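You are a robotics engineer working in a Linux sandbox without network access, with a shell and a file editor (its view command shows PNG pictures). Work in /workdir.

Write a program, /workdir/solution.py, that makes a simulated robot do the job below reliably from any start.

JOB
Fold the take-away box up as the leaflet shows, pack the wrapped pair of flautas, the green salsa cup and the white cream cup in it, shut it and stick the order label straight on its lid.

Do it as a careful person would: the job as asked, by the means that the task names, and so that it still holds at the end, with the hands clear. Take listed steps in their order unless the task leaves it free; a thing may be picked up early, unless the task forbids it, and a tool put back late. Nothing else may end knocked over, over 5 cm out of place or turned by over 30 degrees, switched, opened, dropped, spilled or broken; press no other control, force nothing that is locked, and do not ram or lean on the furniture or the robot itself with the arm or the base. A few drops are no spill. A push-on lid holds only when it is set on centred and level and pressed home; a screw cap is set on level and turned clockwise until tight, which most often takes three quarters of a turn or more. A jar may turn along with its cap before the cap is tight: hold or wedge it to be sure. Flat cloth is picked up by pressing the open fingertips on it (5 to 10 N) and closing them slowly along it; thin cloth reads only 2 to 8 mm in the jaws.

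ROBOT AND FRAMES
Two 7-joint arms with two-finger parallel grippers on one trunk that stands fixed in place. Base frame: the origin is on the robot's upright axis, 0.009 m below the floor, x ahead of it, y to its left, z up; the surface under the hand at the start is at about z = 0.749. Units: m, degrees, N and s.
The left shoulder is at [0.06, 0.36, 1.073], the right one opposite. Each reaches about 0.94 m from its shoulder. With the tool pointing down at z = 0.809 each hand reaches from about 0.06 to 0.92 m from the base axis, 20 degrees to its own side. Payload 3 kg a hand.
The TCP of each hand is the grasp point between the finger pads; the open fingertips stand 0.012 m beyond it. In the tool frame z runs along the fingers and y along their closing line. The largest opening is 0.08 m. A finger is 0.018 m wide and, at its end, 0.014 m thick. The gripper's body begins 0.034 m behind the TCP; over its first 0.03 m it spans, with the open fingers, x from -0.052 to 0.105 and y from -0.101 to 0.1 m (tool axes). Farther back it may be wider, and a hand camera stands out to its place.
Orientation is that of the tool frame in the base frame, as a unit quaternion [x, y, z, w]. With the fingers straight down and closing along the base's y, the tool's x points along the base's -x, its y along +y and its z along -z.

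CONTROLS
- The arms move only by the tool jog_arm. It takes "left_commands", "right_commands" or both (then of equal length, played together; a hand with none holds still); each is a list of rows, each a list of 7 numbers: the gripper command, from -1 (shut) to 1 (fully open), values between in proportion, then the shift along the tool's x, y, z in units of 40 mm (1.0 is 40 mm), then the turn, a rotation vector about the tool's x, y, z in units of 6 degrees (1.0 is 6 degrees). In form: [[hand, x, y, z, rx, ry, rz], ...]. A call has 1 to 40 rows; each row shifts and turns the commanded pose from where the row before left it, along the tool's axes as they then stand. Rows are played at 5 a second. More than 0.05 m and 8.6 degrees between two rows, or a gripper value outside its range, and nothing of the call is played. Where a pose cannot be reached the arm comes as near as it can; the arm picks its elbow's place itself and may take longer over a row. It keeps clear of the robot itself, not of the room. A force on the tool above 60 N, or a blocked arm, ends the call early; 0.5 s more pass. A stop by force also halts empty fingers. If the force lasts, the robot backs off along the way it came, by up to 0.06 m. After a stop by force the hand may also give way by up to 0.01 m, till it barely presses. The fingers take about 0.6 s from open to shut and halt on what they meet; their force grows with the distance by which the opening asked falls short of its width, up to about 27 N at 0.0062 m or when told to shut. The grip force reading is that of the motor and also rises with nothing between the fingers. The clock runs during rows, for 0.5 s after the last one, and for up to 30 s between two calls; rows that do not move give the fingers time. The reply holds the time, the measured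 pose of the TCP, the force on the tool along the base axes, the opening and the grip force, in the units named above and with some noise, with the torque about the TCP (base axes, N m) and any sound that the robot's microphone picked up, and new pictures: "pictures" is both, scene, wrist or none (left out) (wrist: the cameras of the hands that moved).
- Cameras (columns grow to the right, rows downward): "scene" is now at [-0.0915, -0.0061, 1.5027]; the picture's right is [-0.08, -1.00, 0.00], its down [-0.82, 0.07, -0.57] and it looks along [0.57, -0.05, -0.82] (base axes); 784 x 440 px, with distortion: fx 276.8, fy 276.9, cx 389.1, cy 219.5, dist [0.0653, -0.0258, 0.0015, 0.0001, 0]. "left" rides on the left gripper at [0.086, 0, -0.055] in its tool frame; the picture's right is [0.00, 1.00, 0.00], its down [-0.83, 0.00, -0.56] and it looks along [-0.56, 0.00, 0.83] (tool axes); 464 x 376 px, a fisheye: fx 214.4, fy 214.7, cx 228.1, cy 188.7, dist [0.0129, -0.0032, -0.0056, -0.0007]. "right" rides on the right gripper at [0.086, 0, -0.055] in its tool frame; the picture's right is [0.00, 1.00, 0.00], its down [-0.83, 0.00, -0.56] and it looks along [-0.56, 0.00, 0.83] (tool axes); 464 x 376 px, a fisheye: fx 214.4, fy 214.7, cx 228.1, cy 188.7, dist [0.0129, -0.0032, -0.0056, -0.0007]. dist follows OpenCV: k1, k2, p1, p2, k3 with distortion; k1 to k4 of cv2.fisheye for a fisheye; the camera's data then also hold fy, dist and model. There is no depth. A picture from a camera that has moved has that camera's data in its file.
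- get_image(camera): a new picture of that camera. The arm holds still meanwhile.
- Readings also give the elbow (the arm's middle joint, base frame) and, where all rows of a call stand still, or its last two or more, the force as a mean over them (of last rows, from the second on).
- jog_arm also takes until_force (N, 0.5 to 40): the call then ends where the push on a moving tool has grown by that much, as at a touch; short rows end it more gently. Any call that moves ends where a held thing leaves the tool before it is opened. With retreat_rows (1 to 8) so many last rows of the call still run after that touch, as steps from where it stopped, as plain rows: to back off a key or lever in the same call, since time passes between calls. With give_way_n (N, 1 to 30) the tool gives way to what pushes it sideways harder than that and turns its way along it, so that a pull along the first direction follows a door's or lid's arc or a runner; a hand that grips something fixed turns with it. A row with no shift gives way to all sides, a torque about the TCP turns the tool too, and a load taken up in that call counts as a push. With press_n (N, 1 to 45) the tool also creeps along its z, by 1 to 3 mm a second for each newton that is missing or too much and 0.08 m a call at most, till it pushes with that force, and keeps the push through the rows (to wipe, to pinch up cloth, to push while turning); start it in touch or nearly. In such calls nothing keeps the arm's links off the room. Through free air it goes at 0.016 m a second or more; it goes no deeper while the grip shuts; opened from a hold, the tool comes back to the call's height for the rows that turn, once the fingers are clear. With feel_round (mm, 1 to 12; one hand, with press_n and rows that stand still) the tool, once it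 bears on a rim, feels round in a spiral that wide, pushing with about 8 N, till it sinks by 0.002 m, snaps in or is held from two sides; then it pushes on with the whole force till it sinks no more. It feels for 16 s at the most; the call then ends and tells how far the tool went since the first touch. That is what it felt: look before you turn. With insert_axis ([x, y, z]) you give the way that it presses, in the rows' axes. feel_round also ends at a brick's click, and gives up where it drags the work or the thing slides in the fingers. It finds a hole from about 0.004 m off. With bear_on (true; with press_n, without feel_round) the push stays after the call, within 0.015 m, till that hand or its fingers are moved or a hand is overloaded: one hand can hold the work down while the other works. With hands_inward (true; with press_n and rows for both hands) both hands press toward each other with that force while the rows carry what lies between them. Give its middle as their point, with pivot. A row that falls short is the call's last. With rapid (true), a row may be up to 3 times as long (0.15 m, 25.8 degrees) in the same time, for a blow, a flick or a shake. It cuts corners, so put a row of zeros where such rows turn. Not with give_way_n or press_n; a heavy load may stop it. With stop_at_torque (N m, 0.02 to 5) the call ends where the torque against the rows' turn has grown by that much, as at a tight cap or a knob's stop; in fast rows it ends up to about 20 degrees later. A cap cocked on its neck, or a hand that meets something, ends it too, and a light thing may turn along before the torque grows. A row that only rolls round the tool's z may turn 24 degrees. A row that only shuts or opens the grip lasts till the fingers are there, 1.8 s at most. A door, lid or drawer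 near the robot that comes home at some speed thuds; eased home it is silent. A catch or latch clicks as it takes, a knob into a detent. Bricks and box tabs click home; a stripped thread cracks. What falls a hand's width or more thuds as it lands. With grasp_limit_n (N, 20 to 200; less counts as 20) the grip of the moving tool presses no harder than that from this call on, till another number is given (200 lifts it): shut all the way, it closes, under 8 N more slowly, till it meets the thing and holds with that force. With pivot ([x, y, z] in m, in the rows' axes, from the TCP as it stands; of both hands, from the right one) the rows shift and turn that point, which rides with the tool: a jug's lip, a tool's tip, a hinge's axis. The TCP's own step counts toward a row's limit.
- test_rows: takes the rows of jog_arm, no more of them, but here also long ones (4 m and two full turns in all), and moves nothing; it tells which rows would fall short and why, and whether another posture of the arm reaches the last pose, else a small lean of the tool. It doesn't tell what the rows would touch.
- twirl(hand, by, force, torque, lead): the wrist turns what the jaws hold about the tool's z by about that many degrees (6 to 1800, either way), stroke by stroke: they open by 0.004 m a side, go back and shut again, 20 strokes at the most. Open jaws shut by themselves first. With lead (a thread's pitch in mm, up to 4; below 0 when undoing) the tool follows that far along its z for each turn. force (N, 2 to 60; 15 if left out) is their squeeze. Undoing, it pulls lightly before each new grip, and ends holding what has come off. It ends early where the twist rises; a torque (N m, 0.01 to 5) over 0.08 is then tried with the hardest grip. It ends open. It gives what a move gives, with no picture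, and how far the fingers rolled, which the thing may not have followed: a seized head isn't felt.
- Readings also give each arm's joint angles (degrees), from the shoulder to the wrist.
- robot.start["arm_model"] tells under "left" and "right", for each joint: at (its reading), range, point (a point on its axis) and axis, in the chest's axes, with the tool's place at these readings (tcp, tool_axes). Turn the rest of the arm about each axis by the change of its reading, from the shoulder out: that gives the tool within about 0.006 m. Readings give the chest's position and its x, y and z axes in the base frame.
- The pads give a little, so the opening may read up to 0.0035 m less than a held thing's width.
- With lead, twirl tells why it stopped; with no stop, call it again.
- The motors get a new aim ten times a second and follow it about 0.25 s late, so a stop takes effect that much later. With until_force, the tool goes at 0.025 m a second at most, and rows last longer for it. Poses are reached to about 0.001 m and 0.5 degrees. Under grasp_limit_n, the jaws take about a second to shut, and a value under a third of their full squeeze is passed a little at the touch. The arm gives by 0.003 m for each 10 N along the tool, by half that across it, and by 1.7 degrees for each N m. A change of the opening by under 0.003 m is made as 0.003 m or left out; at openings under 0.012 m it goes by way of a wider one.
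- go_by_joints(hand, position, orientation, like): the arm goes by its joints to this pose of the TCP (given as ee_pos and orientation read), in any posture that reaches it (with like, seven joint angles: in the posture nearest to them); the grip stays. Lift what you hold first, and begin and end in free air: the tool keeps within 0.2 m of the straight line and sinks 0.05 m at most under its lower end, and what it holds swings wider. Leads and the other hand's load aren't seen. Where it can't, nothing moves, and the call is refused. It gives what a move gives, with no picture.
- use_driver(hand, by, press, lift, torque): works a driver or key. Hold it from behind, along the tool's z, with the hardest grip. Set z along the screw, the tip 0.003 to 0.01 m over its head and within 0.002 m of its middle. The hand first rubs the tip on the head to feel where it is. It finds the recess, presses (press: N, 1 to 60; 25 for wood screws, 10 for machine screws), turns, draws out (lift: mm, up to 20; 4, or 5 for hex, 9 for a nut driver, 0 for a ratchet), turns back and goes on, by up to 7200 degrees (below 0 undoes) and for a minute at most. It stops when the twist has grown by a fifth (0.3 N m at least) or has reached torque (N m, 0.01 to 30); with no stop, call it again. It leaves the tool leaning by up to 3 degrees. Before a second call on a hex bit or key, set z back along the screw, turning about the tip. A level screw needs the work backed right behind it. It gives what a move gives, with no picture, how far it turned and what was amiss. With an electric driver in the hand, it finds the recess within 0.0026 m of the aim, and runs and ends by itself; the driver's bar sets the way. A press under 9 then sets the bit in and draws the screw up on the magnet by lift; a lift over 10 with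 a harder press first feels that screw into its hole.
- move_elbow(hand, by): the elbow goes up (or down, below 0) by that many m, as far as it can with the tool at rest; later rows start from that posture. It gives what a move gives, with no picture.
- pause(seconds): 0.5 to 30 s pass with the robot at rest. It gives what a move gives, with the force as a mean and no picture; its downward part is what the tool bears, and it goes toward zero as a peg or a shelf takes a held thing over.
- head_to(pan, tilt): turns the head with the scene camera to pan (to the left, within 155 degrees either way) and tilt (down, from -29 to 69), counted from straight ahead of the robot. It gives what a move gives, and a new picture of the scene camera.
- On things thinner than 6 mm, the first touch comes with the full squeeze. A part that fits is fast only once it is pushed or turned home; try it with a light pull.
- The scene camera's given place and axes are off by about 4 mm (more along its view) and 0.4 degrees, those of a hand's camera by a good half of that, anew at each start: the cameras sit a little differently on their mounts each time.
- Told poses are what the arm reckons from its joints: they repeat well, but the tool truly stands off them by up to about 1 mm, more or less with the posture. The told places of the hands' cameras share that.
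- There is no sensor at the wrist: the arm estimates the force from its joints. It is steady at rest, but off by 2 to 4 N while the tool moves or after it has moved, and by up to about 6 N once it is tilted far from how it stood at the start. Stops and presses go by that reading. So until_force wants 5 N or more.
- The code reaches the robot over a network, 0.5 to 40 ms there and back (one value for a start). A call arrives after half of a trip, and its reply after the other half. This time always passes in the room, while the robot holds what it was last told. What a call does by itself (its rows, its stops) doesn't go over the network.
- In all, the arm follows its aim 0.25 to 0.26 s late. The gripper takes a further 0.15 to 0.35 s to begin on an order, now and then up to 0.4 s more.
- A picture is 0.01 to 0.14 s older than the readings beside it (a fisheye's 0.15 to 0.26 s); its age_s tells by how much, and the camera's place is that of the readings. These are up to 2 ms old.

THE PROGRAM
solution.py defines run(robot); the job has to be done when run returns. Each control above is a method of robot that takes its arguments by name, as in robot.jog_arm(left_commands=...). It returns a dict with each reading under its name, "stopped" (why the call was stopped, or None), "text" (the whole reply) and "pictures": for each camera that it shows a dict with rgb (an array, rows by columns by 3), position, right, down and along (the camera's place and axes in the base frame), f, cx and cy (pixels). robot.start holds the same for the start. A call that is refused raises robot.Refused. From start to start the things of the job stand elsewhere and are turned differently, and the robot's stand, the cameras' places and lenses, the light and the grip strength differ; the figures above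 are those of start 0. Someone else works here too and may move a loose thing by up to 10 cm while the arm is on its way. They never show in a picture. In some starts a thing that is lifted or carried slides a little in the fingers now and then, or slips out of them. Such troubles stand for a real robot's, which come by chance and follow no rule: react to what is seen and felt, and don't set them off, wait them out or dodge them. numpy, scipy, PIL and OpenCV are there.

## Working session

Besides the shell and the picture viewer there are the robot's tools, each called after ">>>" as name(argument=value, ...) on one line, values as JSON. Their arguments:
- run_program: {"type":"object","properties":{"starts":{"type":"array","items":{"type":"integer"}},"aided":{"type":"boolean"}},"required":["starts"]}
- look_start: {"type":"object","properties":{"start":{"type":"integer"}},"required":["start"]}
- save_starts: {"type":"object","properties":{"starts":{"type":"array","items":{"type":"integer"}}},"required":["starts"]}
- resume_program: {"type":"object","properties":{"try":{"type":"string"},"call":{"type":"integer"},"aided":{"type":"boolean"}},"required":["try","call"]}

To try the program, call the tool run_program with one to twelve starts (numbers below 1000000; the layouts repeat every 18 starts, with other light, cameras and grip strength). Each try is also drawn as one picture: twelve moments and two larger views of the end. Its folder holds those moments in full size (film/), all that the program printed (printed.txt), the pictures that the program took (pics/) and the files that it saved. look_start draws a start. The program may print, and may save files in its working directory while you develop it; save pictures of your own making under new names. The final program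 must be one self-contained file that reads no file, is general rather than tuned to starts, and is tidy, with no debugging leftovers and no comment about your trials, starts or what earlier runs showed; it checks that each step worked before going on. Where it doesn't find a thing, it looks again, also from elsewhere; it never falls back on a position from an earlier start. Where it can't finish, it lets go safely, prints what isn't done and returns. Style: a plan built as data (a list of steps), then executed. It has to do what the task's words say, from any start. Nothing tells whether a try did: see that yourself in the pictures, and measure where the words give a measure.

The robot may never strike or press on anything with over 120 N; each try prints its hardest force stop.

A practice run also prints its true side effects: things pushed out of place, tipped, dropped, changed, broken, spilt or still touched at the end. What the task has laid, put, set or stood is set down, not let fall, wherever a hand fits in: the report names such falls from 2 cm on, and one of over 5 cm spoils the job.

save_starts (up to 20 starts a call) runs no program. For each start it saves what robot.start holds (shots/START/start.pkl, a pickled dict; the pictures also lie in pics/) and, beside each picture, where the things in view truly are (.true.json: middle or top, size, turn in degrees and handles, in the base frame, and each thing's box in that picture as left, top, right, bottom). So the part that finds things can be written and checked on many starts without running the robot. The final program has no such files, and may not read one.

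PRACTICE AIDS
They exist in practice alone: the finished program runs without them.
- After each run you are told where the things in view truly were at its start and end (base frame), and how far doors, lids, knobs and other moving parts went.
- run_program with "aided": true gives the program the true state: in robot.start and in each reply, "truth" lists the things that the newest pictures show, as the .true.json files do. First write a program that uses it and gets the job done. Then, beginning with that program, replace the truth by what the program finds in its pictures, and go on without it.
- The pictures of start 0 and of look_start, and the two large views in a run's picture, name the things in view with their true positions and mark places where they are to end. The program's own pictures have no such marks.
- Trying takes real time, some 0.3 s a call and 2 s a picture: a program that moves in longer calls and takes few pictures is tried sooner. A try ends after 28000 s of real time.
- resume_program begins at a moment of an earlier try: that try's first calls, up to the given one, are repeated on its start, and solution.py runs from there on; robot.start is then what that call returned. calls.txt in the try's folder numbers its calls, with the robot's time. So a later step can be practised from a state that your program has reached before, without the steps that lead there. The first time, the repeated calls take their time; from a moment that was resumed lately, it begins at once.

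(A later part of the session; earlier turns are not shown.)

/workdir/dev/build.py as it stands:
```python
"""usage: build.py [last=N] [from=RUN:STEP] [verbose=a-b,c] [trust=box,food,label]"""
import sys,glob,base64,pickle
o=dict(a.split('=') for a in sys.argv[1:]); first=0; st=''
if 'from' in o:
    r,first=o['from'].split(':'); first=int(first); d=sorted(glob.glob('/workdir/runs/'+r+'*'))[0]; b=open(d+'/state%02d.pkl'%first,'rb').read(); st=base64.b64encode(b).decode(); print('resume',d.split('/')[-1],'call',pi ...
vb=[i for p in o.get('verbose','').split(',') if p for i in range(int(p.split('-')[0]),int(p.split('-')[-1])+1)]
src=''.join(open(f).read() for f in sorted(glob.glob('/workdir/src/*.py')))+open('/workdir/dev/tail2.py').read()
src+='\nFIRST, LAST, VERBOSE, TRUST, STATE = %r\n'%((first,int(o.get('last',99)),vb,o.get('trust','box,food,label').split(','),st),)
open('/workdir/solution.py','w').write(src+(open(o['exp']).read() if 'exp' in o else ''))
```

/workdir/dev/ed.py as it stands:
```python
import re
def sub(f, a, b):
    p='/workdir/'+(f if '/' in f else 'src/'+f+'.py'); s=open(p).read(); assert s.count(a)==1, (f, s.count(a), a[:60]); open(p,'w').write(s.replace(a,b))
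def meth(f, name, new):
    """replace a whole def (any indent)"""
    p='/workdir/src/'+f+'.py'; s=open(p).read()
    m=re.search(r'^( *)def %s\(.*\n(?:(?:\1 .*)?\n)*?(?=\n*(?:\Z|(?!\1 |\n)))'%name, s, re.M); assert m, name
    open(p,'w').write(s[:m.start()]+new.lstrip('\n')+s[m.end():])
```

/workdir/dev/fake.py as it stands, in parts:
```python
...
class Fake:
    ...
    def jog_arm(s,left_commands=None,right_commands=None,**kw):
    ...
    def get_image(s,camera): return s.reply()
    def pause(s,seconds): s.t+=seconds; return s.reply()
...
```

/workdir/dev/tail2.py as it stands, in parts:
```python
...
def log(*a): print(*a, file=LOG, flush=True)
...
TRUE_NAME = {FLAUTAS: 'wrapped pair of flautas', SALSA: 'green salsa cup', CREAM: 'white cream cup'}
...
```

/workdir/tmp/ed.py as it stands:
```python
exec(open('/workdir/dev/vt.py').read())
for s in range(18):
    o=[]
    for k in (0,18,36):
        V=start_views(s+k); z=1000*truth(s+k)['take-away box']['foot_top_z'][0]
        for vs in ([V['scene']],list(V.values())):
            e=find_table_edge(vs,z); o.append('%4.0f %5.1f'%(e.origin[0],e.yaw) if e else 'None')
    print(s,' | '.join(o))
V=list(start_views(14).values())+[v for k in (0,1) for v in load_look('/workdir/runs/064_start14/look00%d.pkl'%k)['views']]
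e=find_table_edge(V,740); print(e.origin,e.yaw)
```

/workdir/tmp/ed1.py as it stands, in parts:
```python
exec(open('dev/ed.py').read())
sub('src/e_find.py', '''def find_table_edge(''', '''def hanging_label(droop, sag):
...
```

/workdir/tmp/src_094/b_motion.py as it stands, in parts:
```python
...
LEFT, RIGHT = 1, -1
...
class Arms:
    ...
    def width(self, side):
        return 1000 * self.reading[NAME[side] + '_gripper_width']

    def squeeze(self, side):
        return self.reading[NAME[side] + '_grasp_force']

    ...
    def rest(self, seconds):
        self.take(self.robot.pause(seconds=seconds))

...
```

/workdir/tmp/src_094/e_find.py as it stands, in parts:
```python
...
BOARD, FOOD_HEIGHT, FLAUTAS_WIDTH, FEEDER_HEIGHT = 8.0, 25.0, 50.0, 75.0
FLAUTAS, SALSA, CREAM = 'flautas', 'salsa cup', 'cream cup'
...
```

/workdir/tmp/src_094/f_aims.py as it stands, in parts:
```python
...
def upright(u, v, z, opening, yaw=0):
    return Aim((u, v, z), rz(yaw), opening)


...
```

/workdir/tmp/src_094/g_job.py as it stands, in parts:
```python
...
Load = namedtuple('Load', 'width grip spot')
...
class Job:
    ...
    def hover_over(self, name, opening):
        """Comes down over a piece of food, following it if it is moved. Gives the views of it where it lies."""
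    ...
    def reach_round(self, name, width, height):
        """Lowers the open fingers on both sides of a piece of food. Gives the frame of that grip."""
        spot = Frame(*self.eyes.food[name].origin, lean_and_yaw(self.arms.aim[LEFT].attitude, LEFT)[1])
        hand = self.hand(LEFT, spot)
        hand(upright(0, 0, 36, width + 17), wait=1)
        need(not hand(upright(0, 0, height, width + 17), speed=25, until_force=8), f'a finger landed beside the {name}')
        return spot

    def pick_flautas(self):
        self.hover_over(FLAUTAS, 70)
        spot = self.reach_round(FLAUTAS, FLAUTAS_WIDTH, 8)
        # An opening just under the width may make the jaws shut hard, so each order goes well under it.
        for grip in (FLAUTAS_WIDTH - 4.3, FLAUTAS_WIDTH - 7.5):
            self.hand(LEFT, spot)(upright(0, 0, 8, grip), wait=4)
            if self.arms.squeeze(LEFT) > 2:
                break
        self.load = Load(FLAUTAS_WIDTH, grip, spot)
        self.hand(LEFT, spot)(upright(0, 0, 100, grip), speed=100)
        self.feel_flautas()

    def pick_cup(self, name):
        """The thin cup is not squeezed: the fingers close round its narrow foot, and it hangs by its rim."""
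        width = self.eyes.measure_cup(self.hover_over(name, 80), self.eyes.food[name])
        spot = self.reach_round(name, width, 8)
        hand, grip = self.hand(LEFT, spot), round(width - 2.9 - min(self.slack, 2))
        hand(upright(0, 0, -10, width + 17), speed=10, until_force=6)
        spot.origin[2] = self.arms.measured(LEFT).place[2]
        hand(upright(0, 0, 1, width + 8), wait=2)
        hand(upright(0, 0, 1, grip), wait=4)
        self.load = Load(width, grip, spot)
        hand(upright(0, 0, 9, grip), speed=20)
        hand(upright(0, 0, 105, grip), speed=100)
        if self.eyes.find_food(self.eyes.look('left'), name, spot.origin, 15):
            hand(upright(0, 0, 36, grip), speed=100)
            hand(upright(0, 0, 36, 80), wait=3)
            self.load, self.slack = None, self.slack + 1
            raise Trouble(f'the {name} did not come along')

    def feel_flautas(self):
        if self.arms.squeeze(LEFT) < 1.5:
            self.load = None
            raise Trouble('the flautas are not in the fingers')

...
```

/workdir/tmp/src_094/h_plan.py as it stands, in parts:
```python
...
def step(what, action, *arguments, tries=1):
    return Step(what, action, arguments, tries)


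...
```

>>> run_program(starts=[63,57,7], aided=true)

```text
start 63: the program ran to its end; ended at 362 s after 267 calls; force stops 0; side effects: order flautas broken; picture: runs/102_start63/film.png
truly, at the start (base frame, m): take-away box middle [0.531, 0.013, 0.749], turned -56.0 degrees; wrapped pair of flautas middle [0.447, 0.337, 0.768], turned 107.0 degrees; take-away box inside top [0.534, 0.015, 0.75], turned -56.0 degrees; green salsa cup middle [0.552, 0.327, 0.767], turned 107.0 degrees; white cream cup middle [0.53, 0.402, 0.767], turned 107.0 degrees; order label middle [0.5, -0.428, 0.822], turned -59.0 degrees; take-away box right inner wall middle [0.641, -0.153, 0.749], turned to 0.0 degrees (shut 90.0, open 0.0); take-away box right wall top middle [0.622, -0.124, 0.749], turned to 0.0 degrees (shut 90.0, open 0.0); take-away box right outer wall middle [0.603, -0.095, 0.749], turned to 0.0 degrees (shut 90.0, open 0.0); take-away box right front ear middle [0.522, -0.139, 0.749], turned to -0.0 degrees (shut 90.0, open 0.0); pink prep board middle [0.501, 0.353, 0.751], turned 107.0 degrees; take-away box left lid wing middle [0.624, 0.208, 0.749], turned to 0.0 degrees (shut 90.0, open 0.0); take-away box right back ear middle [0.675, -0.038, 0.749], turned to 0.0 degrees (shut 90.0, open 0.0); box leaflet middle [0.896, -0.093, 0.88], turned -101.0 degrees; take-away box left back ear middle [0.54, 0.166, 0.749], turned to 0.0 degrees (shut 90.0, open 0.0); label feeder middle [0.523, -0.415, 0.785], turned -59.0 degrees
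truly, at the end (base frame, m): take-away box middle [0.531, 0.013, 0.749], turned -56.0 degrees; wrapped pair of flautas middle [0.448, 0.336, 0.768], turned 106.0 degrees; take-away box inside top [0.534, 0.015, 0.75], turned -56.0 degrees; green salsa cup middle [0.552, 0.327, 0.767], turned 107.0 degrees; white cream cup middle [0.53, 0.402, 0.767], turned 107.0 degrees; order label middle [0.5, -0.428, 0.822], turned -59.0 degrees; pink prep board middle [0.502, 0.353, 0.751], turned 107.0 degrees; take-away box left inner wall middle [0.421, 0.179, 0.749], turned to 0.0 degrees (shut 90.0, open 0.0); take-away box right outer wall middle [0.603, -0.095, 0.749], turned to 0.0 degrees (shut 90.0, open 0.0); take-away box right wall top middle [0.622, -0.124, 0.749], turned to 0.0 degrees (shut 90.0, open 0.0); take-away box left wall top middle [0.44, 0.151, 0.749], turned to 0.0 degrees (shut 90.0, open 0.0); take-away box right inner wall middle [0.641, -0.153, 0.749], turned to 0.0 degrees (shut 90.0, open 0.0); take-away box left back ear middle [0.54, 0.166, 0.749], turned to 0.0 degrees (shut 90.0, open 0.0); take-away box right front ear middle [0.522, -0.139, 0.749], turned to -0.0 degrees (shut 90.0, open 0.0); take-away box right back ear middle [0.675, -0.038, 0.749], turned to 0.0 degrees (shut 90.0, open 0.0); take-away box left outer wall middle [0.459, 0.122, 0.749], turned to 0.0 degrees (shut 90.0, open 0.0)
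truly, parts that move: take-away box right inner wall turns from 90 (shut) to 0 (open) degrees: 0 at the start, 0 to 0 on the way, 0 at the end; take-away box right wall top turns from 90 (shut) to 0 (open) degrees: 0 at the start, 0 to 0 on the way, 0 at the end; take-away box right outer wall turns from 90 (shut) to 0 (open) degrees: 0 at the start, 0 to 0 on the way, 0 at the end; take-away box right front ear turns from 90 (shut) to 0 (open) degrees: -0 at the start, -0 to -0 on the way, -0 at the end; take-away box left lid wing turns from 90 (shut) to 0 (open) degrees: 0 at the start, 0 to 0 on the way, 0 at the end; take-away box right back ear turns from 90 (shut) to 0 (open) degrees: 0 at the start, 0 to 0 on the way, 0 at the end; take-away box left back ear turns from 90 (shut) to 0 (open) degrees: 0 at the start, 0 to 0 on the way, 0 at the end; take-away box left inner wall turns from 90 (shut) to 0 (open) degrees: 0 at the start, 0 to 0 on the way, 0 at the end

start 57: the program ran to its end; ended at 363 s after 264 calls; force stops 0; side effects: order flautas broken; picture: runs/102_start57/film.png
truly, at the start (base frame, m): take-away box middle [0.405, -0.004, 0.738], turned -112.0 degrees; wrapped pair of flautas middle [0.313, 0.335, 0.758], turned 85.0 degrees; take-away box inside top [0.408, -0.006, 0.74], turned -112.0 degrees; green salsa cup middle [0.408, 0.286, 0.757], turned 85.0 degrees; white cream cup middle [0.415, 0.367, 0.757], turned 85.0 degrees; order label middle [0.51, -0.446, 0.812], turned -47.0 degrees; take-away box right lid wing middle [0.535, -0.176, 0.738], turned to 0.0 degrees (shut 90.0, open 0.0); take-away box lid middle [0.576, -0.073, 0.738], turned to -0.0 degrees (shut 90.0, open 0.0); take-away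 box tuck flap middle [0.657, -0.106, 0.738], turned to -0.0 degrees (shut 90.0, open 0.0); take-away box right back ear middle [0.444, -0.152, 0.738], turned to 0.0 degrees (shut 90.0, open 0.0); take-away box back wall middle [0.491, -0.039, 0.738], turned to -0.0 degrees (shut 90.0, open 0.0); take-away box left lid wing middle [0.618, 0.029, 0.738], turned to 0.0 degrees (shut 90.0, open 0.0); striped tortilla cloth middle [0.578, 0.501, 0.755], its own corners [[0.688, 0.477, 0.741], [0.628, 0.551, 0.743], [0.534, 0.468, 0.744], [0.616, 0.501, 0.759]], 19% lying open; pink prep board middle [0.37, 0.33, 0.741], turned 85.0 degrees; take-away box right outer wall middle [0.356, -0.125, 0.738], turned to 0.0 degrees (shut 90.0, open 0.0); label feeder middle [0.529, -0.428, 0.774], turned -47.0 degrees
truly, at the end (base frame, m): take-away box middle [0.405, -0.004, 0.738], turned -112.0 degrees; wrapped pair of flautas middle [0.315, 0.334, 0.758], turned 85.0 degrees; take-away box inside top [0.408, -0.006, 0.74], turned -112.0 degrees; green salsa cup middle [0.408, 0.286, 0.757], turned 85.0 degrees; white cream cup middle [0.415, 0.367, 0.757], turned 85.0 degrees; order label middle [0.51, -0.446, 0.812], turned -47.0 degrees; pink prep board middle [0.37, 0.33, 0.741], turned 85.0 degrees; take-away box right back ear middle [0.444, -0.152, 0.738], turned to 0.0 degrees (shut 90.0, open 0.0); take-away box right lid wing middle [0.535, -0.176, 0.738], turned to 0.0 degrees (shut 90.0, open 0.0); take-away box left front ear middle [0.365, 0.144, 0.738], turned to -0.0 degrees (shut 90.0, open 0.0); take-away box right outer wall middle [0.356, -0.125, 0.738], turned to 0.0 degrees (shut 90.0, open 0.0); take-away box right wall top middle [0.343, -0.157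, 0.738], turned to 0.0 degrees (shut 90.0, open 0.0); take-away box back wall middle [0.491, -0.039, 0.738], turned to -0.0 degrees (shut 90.0, open 0.0); take-away box left inner wall middle [0.479, 0.181, 0.738], turned to 0.0 degrees (shut 90.0, open 0.0); take-away box lid middle [0.576, -0.073, 0.738], turned to -0.0 degrees (shut 90.0, open 0.0); take-away box right inner wall middle [0.33, -0.189, 0.738], turned to 0.0 degrees (shut 90.0, open 0.0)
truly, parts that move: take-away box right lid wing turns from 90 (shut) to 0 (open) degrees: 0 at the start, 0 to 0 on the way, 0 at the end; take-away box lid turns from 90 (shut) to 0 (open) degrees: -0 at the start, -0 to -0 on the way, -0 at the end; take-away box tuck flap turns from 90 (shut) to 0 (open) degrees: -0 at the start, -0 to -0 on the way, -0 at the end; take-away box right back ear turns from 90 (shut) to 0 (open) degrees: 0 at the start, 0 to 0 on the way, 0 at the end; take-away box back wall turns from 90 (shut) to 0 (open) degrees: -0 at the start, -0 to -0 on the way, -0 at the end; take-away box left lid wing turns from 90 (shut) to 0 (open) degrees: 0 at the start, 0 to 0 on the way, 0 at the end; take-away box right outer wall turns from 90 (shut) to 0 (open) degrees: 0 at the start, 0 to 0 on the way, 0 at the end; take-away box left inner wall turns from 90 (shut) to 0 (open) degrees: 0 at the start, 0 to 0 on the way, 0 at the end

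start 7: the program ran to its end; ended at 357 s after 267 calls; force stops 0; side effects: order flautas broken; picture: runs/102_start7/film.png
truly, at the start (base frame, m): take-away box middle [0.571, -0.103, 0.742], turned -148.0 degrees; wrapped pair of flautas middle [0.519, 0.273, 0.761], turned 2.0 degrees; take-away box inside top [0.573, -0.106, 0.743], turned -148.0 degrees; green salsa cup middle [0.48, 0.174, 0.761], turned 2.0 degrees; white cream cup middle [0.565, 0.177, 0.761], turned 2.0 degrees; order label middle [0.439, -0.562, 0.815], turned -115.0 degrees; pink prep board middle [0.521, 0.217, 0.744], turned 2.0 degrees; take-away box lid middle [0.668, -0.26, 0.742], turned to 0.0 degrees (shut 90.0, open 0.0); take-away box back wall middle [0.62, -0.182, 0.742], turned to -0.0 degrees (shut 90.0, open 0.0); take-away box right lid wing middle [0.574, -0.318, 0.742], turned to 0.0 degrees (shut 90.0, open 0.0); take-away box right back ear middle [0.515, -0.245, 0.742], turned to 0.0 degrees (shut 90.0, open 0.0); take-away box tuck flap middle [0.714, -0.335, 0.742], turned to -0.0 degrees (shut 90.0, open 0.0); take-away box left front ear middle [0.627, 0.04, 0.742], turned to -0.0 degrees (shut 90.0, open 0.0); take-away box left lid wing middle [0.762, -0.203, 0.742], turned to 0.0 degrees (shut 90.0, open 0.0); take-away box right outer wall middle [0.46, -0.171, 0.742], turned to 0.0 degrees (shut 90.0, open 0.0); take-away box left back ear middle [0.723, -0.117, 0.742], turned to 0.0 degrees (shut 90.0, open 0.0)
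truly, at the end (base frame, m): take-away box middle [0.571, -0.103, 0.742], turned -148.0 degrees; wrapped pair of flautas middle [0.519, 0.272, 0.761], turned 2.0 degrees; take-away box inside top [0.573, -0.106, 0.743], turned -148.0 degrees; green salsa cup middle [0.48, 0.174, 0.761], turned 2.0 degrees; white cream cup middle [0.565, 0.177, 0.761], turned 2.0 degrees; order label middle [0.439, -0.562, 0.815], turned -115.0 degrees; pink prep board middle [0.521, 0.217, 0.744], turned 2.0 degrees; take-away box right lid wing middle [0.574, -0.318, 0.742], turned to 0.0 degrees (shut 90.0, open 0.0); take-away box lid middle [0.668, -0.26, 0.742], turned to 0.0 degrees (shut 90.0, open 0.0); take-away box tuck flap middle [0.714, -0.335, 0.742], turned to -0.0 degrees (shut 90.0, open 0.0); take-away box back wall middle [0.62, -0.182, 0.742], turned to -0.0 degrees (shut 90.0, open 0.0); take-away box right back ear middle [0.515, -0.245, 0.742], turned to 0.0 degrees (shut 90.0, open 0.0); take-away box left lid wing middle [0.762, -0.203, 0.742], turned to 0.0 degrees (shut 90.0, open 0.0); take-away box left front ear middle [0.627, 0.04, 0.742], turned to -0.0 degrees (shut 90.0, open 0.0); take-away box right outer wall middle [0.46, -0.171, 0.742], turned to 0.0 degrees (shut 90.0, open 0.0); take-away box left back ear middle [0.723, -0.117, 0.742], turned to 0.0 degrees (shut 90.0, open 0.0)
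truly, parts that move: take-away box lid turns from 90 (shut) to 0 (open) degrees: 0 at the start, 0 to 0 on the way, 0 at the end; take-away box back wall turns from 90 (shut) to 0 (open) degrees: -0 at the start, -0 to -0 on the way, -0 at the end; take-away box right lid wing turns from 90 (shut) to 0 (open) degrees: 0 at the start, 0 to 0 on the way, 0 at the end; take-away box right back ear turns from 90 (shut) to 0 (open) degrees: 0 at the start, 0 to 0 on the way, 0 at the end; take-away box tuck flap turns from 90 (shut) to 0 (open) degrees: -0 at the start, -0 to -0 on the way, -0 at the end; take-away box left front ear turns from 90 (shut) to 0 (open) degrees: -0 at the start, -0 to -0 on the way, -0 at the end; take-away box left lid wing turns from 90 (shut) to 0 (open) degrees: 0 at the start, 0 to 0 on the way, 0 at the end; take-away box right outer wall turns from 90 (shut) to 0 (open) degrees: 0 at the start, 0 to 0 on the way, 0 at the end
```

```bash
cd /workdir; for d in runs/102*; do echo $d; grep -h "CURVE\|TROUBLE" $d/log.txt | cut -c7-400; done
```

```text
runs/102_start57
shift 0.5/10 -5.2/24L>-0.4/0 [45] -0.1/1 [43] 0.3/8 0.3/8 0.0/8 0.3/8 -4.4/30L>0.3/0 [41] -0.9/6 -0.9/8 -0.9/8 -0.9/8 -0.9/8 -0.9/8 -0.9/8 -0.9/8
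shift6 -0.9/8 -0.9/7 -0.9/7 -0.9/7 -0.9/8 -0.9/7 -0.9/8 -0.9/8 -0.9/8 -0.9/8 -0.9/8 -0.9/7 -0.9/7 -0.9/7 -0.9/7 -0.9/8
right -0.9/7 -0.9/8 -0.9/7 -0.9/7 -1.1/8 0.2/0 [39] -0.1/8L 0.5/4 -0.4/9 0.5/3 -0.4/8L 0.5/4 -0.4/8L 0.5/3 -0.4/9L 0.5/4
limit -0.1/7 -0.4/8L 0.5/4 0.1/6L -0.6/9L 0.3/4 -0.1/6 -0.4/8L 0.5/4 -0.1/7 -0.4/9L 0.5/4 -0.1/7 -0.4/8L 0.5/4 -0.1/7
plain -0.4/9L 0.5/4 -0.4/9L 0.5/5 -0.4/8 0.5/5 -0.4/8L 0.5/4 -0.4/8L 0.5/3 -0.4/8 0.5/4 -0.1/7L 0.5/4 0.3/4 -0.4/8L
runs/102_start63
shift -0.2/0L [45] 0.0/0 [43] -0.9/4 -0.9/4 -0.9/5 -0.9/4 -1.2/4>-0.9/5 -0.9/4 -0.9/5 -0.9/4 -0.9/5 -1.2/5 -0.2/0 [41] 0.0/0 [39] -4.8/20L>0.2/0 [37] 0.4/0 [35]
shift6 0.3/6L -4.0/23L>-0.1/0 [33] -1.0/6 -1.0/5 -1.0/5L -1.0/5L -1.0/5L -1.0/5L -1.0/5L -1.0/5L -1.0/6L -1.0/5L -1.0/6L -1.0/5L -1.0/5L -1.0/5L
right -1.0/5L -1.0/5L -1.0/6L -1.0/6L -1.0/6L -1.0/5L -1.0/6 -1.0/6L -1.0/5L -1.0/5 0.1/0 [31] -0.8/6 -0.8/6 -0.8/5 -0.8/5 -0.8/6
limit 0.0/2L [30] 0.6/4 0.2/5 -2.6/27L>0.2/0 [28] 0.1/3 0.4/2 [27] -0.7/34L>0.0/2 [26] -2.6/29>-3.0/28 -0.4/2 [25] 1.6/0 [23] 0.8/10 1.5/6>1.1/7 1.1/8 1.1/8 1.1/8 1.1/7
plain 1.1/9 1.1/8 1.1/8 1.1/8 1.1/8 1.1/8 1.1/9 1.1/8 1.1/8 1.1/9 1.1/9 1.1/9 1.1/8 1.1/8 1.1/8 1.1/8
runs/102_start7
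shift 0.9/4 0.7/4 0.5/4 0.5/4 -0.1/6L 0.9/4 0.7/4 0.5/4 0.5/4 0.3/6 -0.1/7L 0.7/4 0.5/4 0.5/4 0.5/5 0.3/6L
shift6 0.9/4 0.7/4 0.5/4 0.5/4 0.5/4 0.4/5 -0.1/6L 0.9/3 0.7/4 0.5/4 0.5/4 0.1/0L [45] 0.1/0 [43] 0.0/0 [41] -0.1/0 [39] 0.4/3 [38]
right 0.5/4 0.5/4 0.1/6L 0.9/4 0.7/4 0.5/4 0.5/4 0.5/5 0.5/4 0.5/5 0.1/7L 0.9/3 0.7/4 0.5/4 0.5/5 0.5/4
limit 0.5/5 0.5/4 0.5/4 0.5/5 0.5/5 0.5/5 0.5/4 0.5/5 0.5/4 -0.1/7L 0.7/4 0.5/4 0.5/4 0.5/4 0.5/4 0.5/4
plain 0.5/4 0.5/4 0.2/6 -5.0/23L>-0.2/0 [36] -0.2/0 [34] 0.3/3 -0.4/7L 0.3/3 -0.2/6L 0.3/3 -4.3/26L>0.5/0 [32] 0.5/0 [30] 0.1/7 -3.4/29L>-0.2/0 [28] 0.2/2 [27] -0.6/13L
```

```bash
cd /workdir; cat > tmp/e103.py <<'E'
import time
def curve(job):
    A,E,R=job.arms,job.eyes,job.robot
    E.box.origin[2]=1000*R.all[TRUE_NAME[FLAUTAS]]['foot_top_z'][0]-8
    job.hover_over(SALSA,80); job.reach_round(SALSA,50,14)
    def rd(r): return '%.1f/%.0f%s'%(1000*r['left_gripper_width']-50,r['left_grasp_force'],'L' if 'left the tool' in r['text'] else '')
    def o(*ws,dz=0,**k): return rd(R.jog_arm(left_commands=[[w/40-1,0,0,(-1)**i*dz/40,0,0,0] for i,w in enumerate(ws)],**k))
    p=lambda:rd(R.pause(seconds=1.0))
    log('CURVE keys',list(R.get_image(camera='left')),list(R.test_rows(left_commands=[[1,0,0,0,0,0,0]])))
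    def late(w):
        o(80); a=o(80,w,dz=.3); time.sleep(2); return a+'>'+o(w,w,dz=.3)
    def two(a,b): o(56); o(a); return o(b)+'>'+o(b,b,dz=.3)
    for name,f,n in (('plain48',lambda:two(56,48),20),('late48',lambda:late(48),20),('51>50',lambda:two(51,50),8),('51>49.4',lambda:two(51,49.4),8),('51>49',lambda:two(51,49),8),('50>49',lambda:two(50,49),8),('52>51',lambda:two(52,51),3),('52>50',lambda:two(52,50),3)):
        log('CURVE',name,' '.join(f() for k in range(n)))
    for force in (2,5,10):
        for kw in (dict(by=-6,lead=-0.1),dict(by=-30,lead=-1)):
            o(58); r=R.twirl(hand='left',force=force,**kw); log('CURVE twirl',force,kw,r['t'],rd(r),p(),[l for l in r['text'].splitlines() if not l.startswith(('left_','right_','chest','head','t:'))])
    o(70)
PLAN=[PLAN[0],step('curve',curve)]
E
python dev/build.py trust= exp=tmp/e103.py
```

```text
(no output)
```

>>> run_program(starts=[3], aided=true)

```text
start 3: the program ran to its end; ended at 414 s after 336 calls; force stops 0; side effects: none; picture: runs/103_start3/film.png
truly, at the start (base frame, m): take-away box middle [0.405, -0.004, 0.738], turned -112.0 degrees; wrapped pair of flautas middle [0.313, 0.335, 0.758], turned 85.0 degrees; take-away box inside top [0.408, -0.006, 0.74], turned -112.0 degrees; green salsa cup middle [0.408, 0.286, 0.757], turned 85.0 degrees; white cream cup middle [0.415, 0.367, 0.757], turned 85.0 degrees; order label middle [0.51, -0.446, 0.812], turned -47.0 degrees; take-away box tuck flap middle [0.657, -0.106, 0.738], turned to -0.0 degrees (shut 90.0, open 0.0); take-away box left inner wall middle [0.479, 0.181, 0.738], turned to 0.0 degrees (shut 90.0, open 0.0); take-away box left wall top middle [0.466, 0.149, 0.738], turned to 0.0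 degrees (shut 90.0, open 0.0); pink prep board middle [0.37, 0.33, 0.741], turned 85.0 degrees; take-away box lid middle [0.576, -0.073, 0.738], turned to -0.0 degrees (shut 90.0, open 0.0); take-away box right lid wing middle [0.535, -0.176, 0.738], turned to 0.0 degrees (shut 90.0, open 0.0); take-away box left outer wall middle [0.453, 0.117, 0.738], turned to 0.0 degrees (shut 90.0, open 0.0); take-away box left front ear middle [0.365, 0.144, 0.738], turned to -0.0 degrees (shut 90.0, open 0.0); take-away box left back ear middle [0.535, 0.075, 0.738], turned to 0.0 degrees (shut 90.0, open 0.0); striped tortilla cloth middle [0.578, 0.501, 0.755], its own corners [[0.688, 0.477, 0.741], [0.628, 0.551, 0.743], [0.534, 0.468, 0.744], [0.616, 0.501, 0.759]], 19% lying open
truly, at the end (base frame, m): take-away box middle [0.405, -0.004, 0.738], turned -112.0 degrees; wrapped pair of flautas middle [0.313, 0.335, 0.758], turned 85.0 degrees; take-away box inside top [0.408, -0.006, 0.74], turned -112.0 degrees; green salsa cup middle [0.409, 0.289, 0.757], turned -167.0 degrees; white cream cup middle [0.415, 0.367, 0.757], turned 85.0 degrees; order label middle [0.51, -0.446, 0.812], turned -47.0 degrees; pink prep board middle [0.37, 0.33, 0.741], turned 85.0 degrees; take-away box left inner wall middle [0.479, 0.181, 0.738], turned to 0.0 degrees (shut 90.0, open 0.0); take-away box left front ear middle [0.365, 0.144, 0.738], turned to -0.0 degrees (shut 90.0, open 0.0); take-away box left wall top middle [0.466, 0.149, 0.738], turned to 0.0 degrees (shut 90.0, open 0.0); take-away box left outer wall middle [0.453, 0.117, 0.738], turned to 0.0 degrees (shut 90.0, open 0.0); take-away box right back ear middle [0.444, -0.152, 0.738], turned to 0.0 degrees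 (shut 90.0, open 0.0); take-away box right lid wing middle [0.535, -0.176, 0.738], turned to 0.0 degrees (shut 90.0, open 0.0); take-away box right outer wall middle [0.356, -0.125, 0.738], turned to 0.0 degrees (shut 90.0, open 0.0); take-away box back wall middle [0.491, -0.039, 0.738], turned to -0.0 degrees (shut 90.0, open 0.0); take-away box right wall top middle [0.343, -0.157, 0.738], turned to 0.0 degrees (shut 90.0, open 0.0)
truly, parts that move: take-away box tuck flap turns from 90 (shut) to 0 (open) degrees: -0 at the start, -0 to -0 on the way, -0 at the end; take-away box left inner wall turns from 90 (shut) to 0 (open) degrees: 0 at the start, 0 to 0 on the way, 0 at the end; take-away box left wall top turns from 90 (shut) to 0 (open) degrees: 0 at the start, 0 to 0 on the way, 0 at the end; take-away box lid turns from 90 (shut) to 0 (open) degrees: -0 at the start, -0 to -0 on the way, -0 at the end; take-away box right lid wing turns from 90 (shut) to 0 (open) degrees: 0 at the start, 0 to 0 on the way, 0 at the end; take-away box left outer wall turns from 90 (shut) to 0 (open) degrees: 0 at the start, 0 to 0 on the way, 0 at the end; take-away box left front ear turns from 90 (shut) to 0 (open) degrees: -0 at the start, -0 to -0 on the way, -0 at the end; take-away box left back ear turns from 90 (shut) to 0 (open) degrees: 0 at the start, 0 to 0 on the way, 0 at the end
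```

```bash
cd /workdir; for d in runs/103*; do echo $d; grep -h -A3 "TROUBLE" $d/log.txt;  grep -h "CURVE" $d/log.txt | cut -c7-600; done
```

```text
runs/103_start3
keys ['stopped', 'text', 'taken', 'truth', 'pictures'] ['stopped', 'text', 'every row is in reach', 'truth', 'pictures']
plain48 -1.0/2>-1.0/2 -1.7/8>-3.1/19L -1.4/4>-3.6/18L -1.5/8>-2.5/19L -1.0/3>-1.0/3 -1.0/3>-1.0/2 -3.5/18L>-3.6/17 -3.5/18L>-3.6/17 -3.3/18L>-3.6/18 -1.9/21L>-1.2/2 -1.0/3>-1.0/3 -1.5/7>-3.6/18L -2.7/19L>-3.6/17 -3.5/18L>-3.6/18 -1.5/7>-3.5/18L -3.6/18L>-3.6/18 -3.5/18L>-3.6/18 -3.5/18L>-3.6/18 -2.7/20L>-1.0/3 -1.0/2>-1.0/3
late48 -1.0/2>-1.0/2 -1.0/2>-1.0/2 -1.0/2>-1.0/2 -1.0/3>-1.0/3 -1.0/2>-1.0/3 -1.0/2>-1.0/2 -1.0/3>-1.0/2 -1.0/2>-1.0/3 -1.0/2>-1.0/2 -1.0/2>-1.0/3 -1.0/3>-1.0/2 -1.0/3>-1.0/2 -1.0/2>-1.0/3 -1.0/2>-1.0/2 -1.0/2>-1.0/3 -1.0/2>-1.0/2 -1.0/2>-1.0/2 -1.0/2>-1.0/2 -1.0/3>-1.0/3 -1.0/2>-1.0/3
51>50 1.1/0>1.1/0 1.1/0>1.1/0 1.1/0>1.1/0 1.1/0>1.1/0 1.1/0>1.1/0 1.1/0>1.1/0 1.1/0>1.1/0 1.1/0>1.1/0
51>49.4 1.1/0>1.1/0 1.1/0>1.1/0 1.1/0>1.1/0 1.1/0>1.1/0 1.1/0>1.1/0 1.1/0>1.1/0 1.1/0>1.1/0 1.1/0>1.1/0
51>49 -0.8/2L>-0.8/2 -0.8/2>-0.8/2L -0.8/2>-0.8/2L -0.8/2>-0.8/2 -0.8/2>-0.8/2 -0.8/2>-0.8/2 -0.8/2>-0.8/2 -0.8/3>-0.8/2
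50>49 -3.5/15>-3.5/16 0.5/0>0.5/0 0.5/0>0.5/0 0.5/0>0.5/0 0.5/0>0.5/0 0.5/0>0.5/0 0.5/0>0.5/0 0.5/0>0.5/0
52>51 2.4/0>2.4/0 2.4/0>2.4/0 2.4/0>2.4/0
52>50 -0.2/1>-0.2/0 -0.4/1>-0.4/2 1.5/0>1.5/0
twirl 2 {'by': -6, 'lead': -0.1} 371.8 19.5/0 19.5/0 ['fingers rolled: -6.0', 'strokes: 1']
twirl 2 {'by': -30, 'lead': -1} 379.9 17.8/0 17.8/0 ['fingers rolled: -30.0', 'strokes: 1']
twirl 5 {'by': -6, 'lead': -0.1} 387.2 17.8/0 17.8/0 ['fingers rolled: -6.0', 'strokes: 1']
twirl 5 {'by': -30, 'lead': -1} 395.6 17.6/0 17.6/0 ['fingers rolled: -30.0', 'strokes: 1']
twirl 10 {'by': -6, 'lead': -0.1} 403.1 17.6/0 17.6/0 ['fingers rolled: -6.0', 'strokes: 1']
twirl 10 {'by': -30, 'lead': -1} 411.2 17.6/0 17.6/0 ['fingers rolled: -30.0', 'strokes: 1']
```

```bash
cd /workdir
python - <<'E'
exec(open('dev/ed.py').read())
sub('a_head','import re\n','import re\nimport time\n')
meth('g_job','pick_flautas','''    def close_softly(self, spot, height, width, grip):
        """Jaws that halt on something soft during a call may go on to squeeze hard, so they close after its end."""
        hand = self.hand(LEFT, spot)
        hand(upright(0, 0, height + 0.5, 80), wait=2)
        hand(upright(0, 0, height, grip))
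        time.sleep(2)
        self.load = Load(width, grip, spot)

    def pick_flautas(self):
        self.hover_over(FLAUTAS, 70)
        spot, grip = self.reach_round(FLAUTAS, FLAUTAS_WIDTH, 8), FLAUTAS_WIDTH - 3
        self.close_softly(spot, 7.5, FLAUTAS_WIDTH, grip)
        self.hand(LEFT, spot)(upright(0, 0, 100, grip), speed=100)
        self.feel_flautas()
''')
sub('g_job','''        hand(upright(0, 0, 1, width + 8), wait=2)
        hand(upright(0, 0, 1, grip), wait=4)
        self.load = Load(width, grip, spot)
''','''        self.close_softly(spot, 1, width, grip)
''')
E
cat dev/ed.py; cat > tmp/e104.py <<'E'
def curve(job):
    A,E,R=job.arms,job.eyes,job.robot
    E.box.origin[2]=1000*R.all[TRUE_NAME[FLAUTAS]]['foot_top_z'][0]-8
    job.hover_over(FLAUTAS,70); spot=job.reach_round(FLAUTAS,50,8); hand=job.hand(LEFT,spot)
    def rd(): return '%.1f/%.0f%s'%(A.width(LEFT)-50,A.squeeze(LEFT),'L' if 'left the tool' in A.reading['text'] else '')
    for grip,n in ((47,20),(48,8),(46,6),(48,2)):
        s=[]
        for k in range(n):
            job.close_softly(spot,7.5,50,grip); a=rd()
            hand(upright(0,0,20,grip),speed=100); b=rd(); A.rest(0.5); hand(upright(0,0,8,grip),speed=30,until_force=8); c=rd()
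            s.append((a+'>' if k<3 else '')+b+('>'+c if c[:4]!=b[:4] else ''))
        log('CURVE',grip,' '.join(s))
    hand(upright(0,0,8,80),wait=3)
PLAN=[PLAN[0],step('curve',curve)]
E
python dev/build.py trust= exp=tmp/e104.py
```

```text
import re
def sub(f, a, b):
    p='/workdir/'+(f if '/' in f else 'src/'+f+'.py'); s=open(p).read(); assert s.count(a)==1, (f, s.count(a), a[:60]); open(p,'w').write(s.replace(a,b))
def meth(f, name, new):
    """replace a whole def (any indent)"""
    p='/workdir/src/'+f+'.py'; s=open(p).read()
    m=re.search(r'^( *)def %s\(.*\n(?:(?:\1 .*)?\n)*?(?=\n*(?:\Z|(?!\1 |\n)))'%name, s, re.M); assert m, name
    open(p,'w').write(s[:m.start()]+new.lstrip('\n')+s[m.end():])
```

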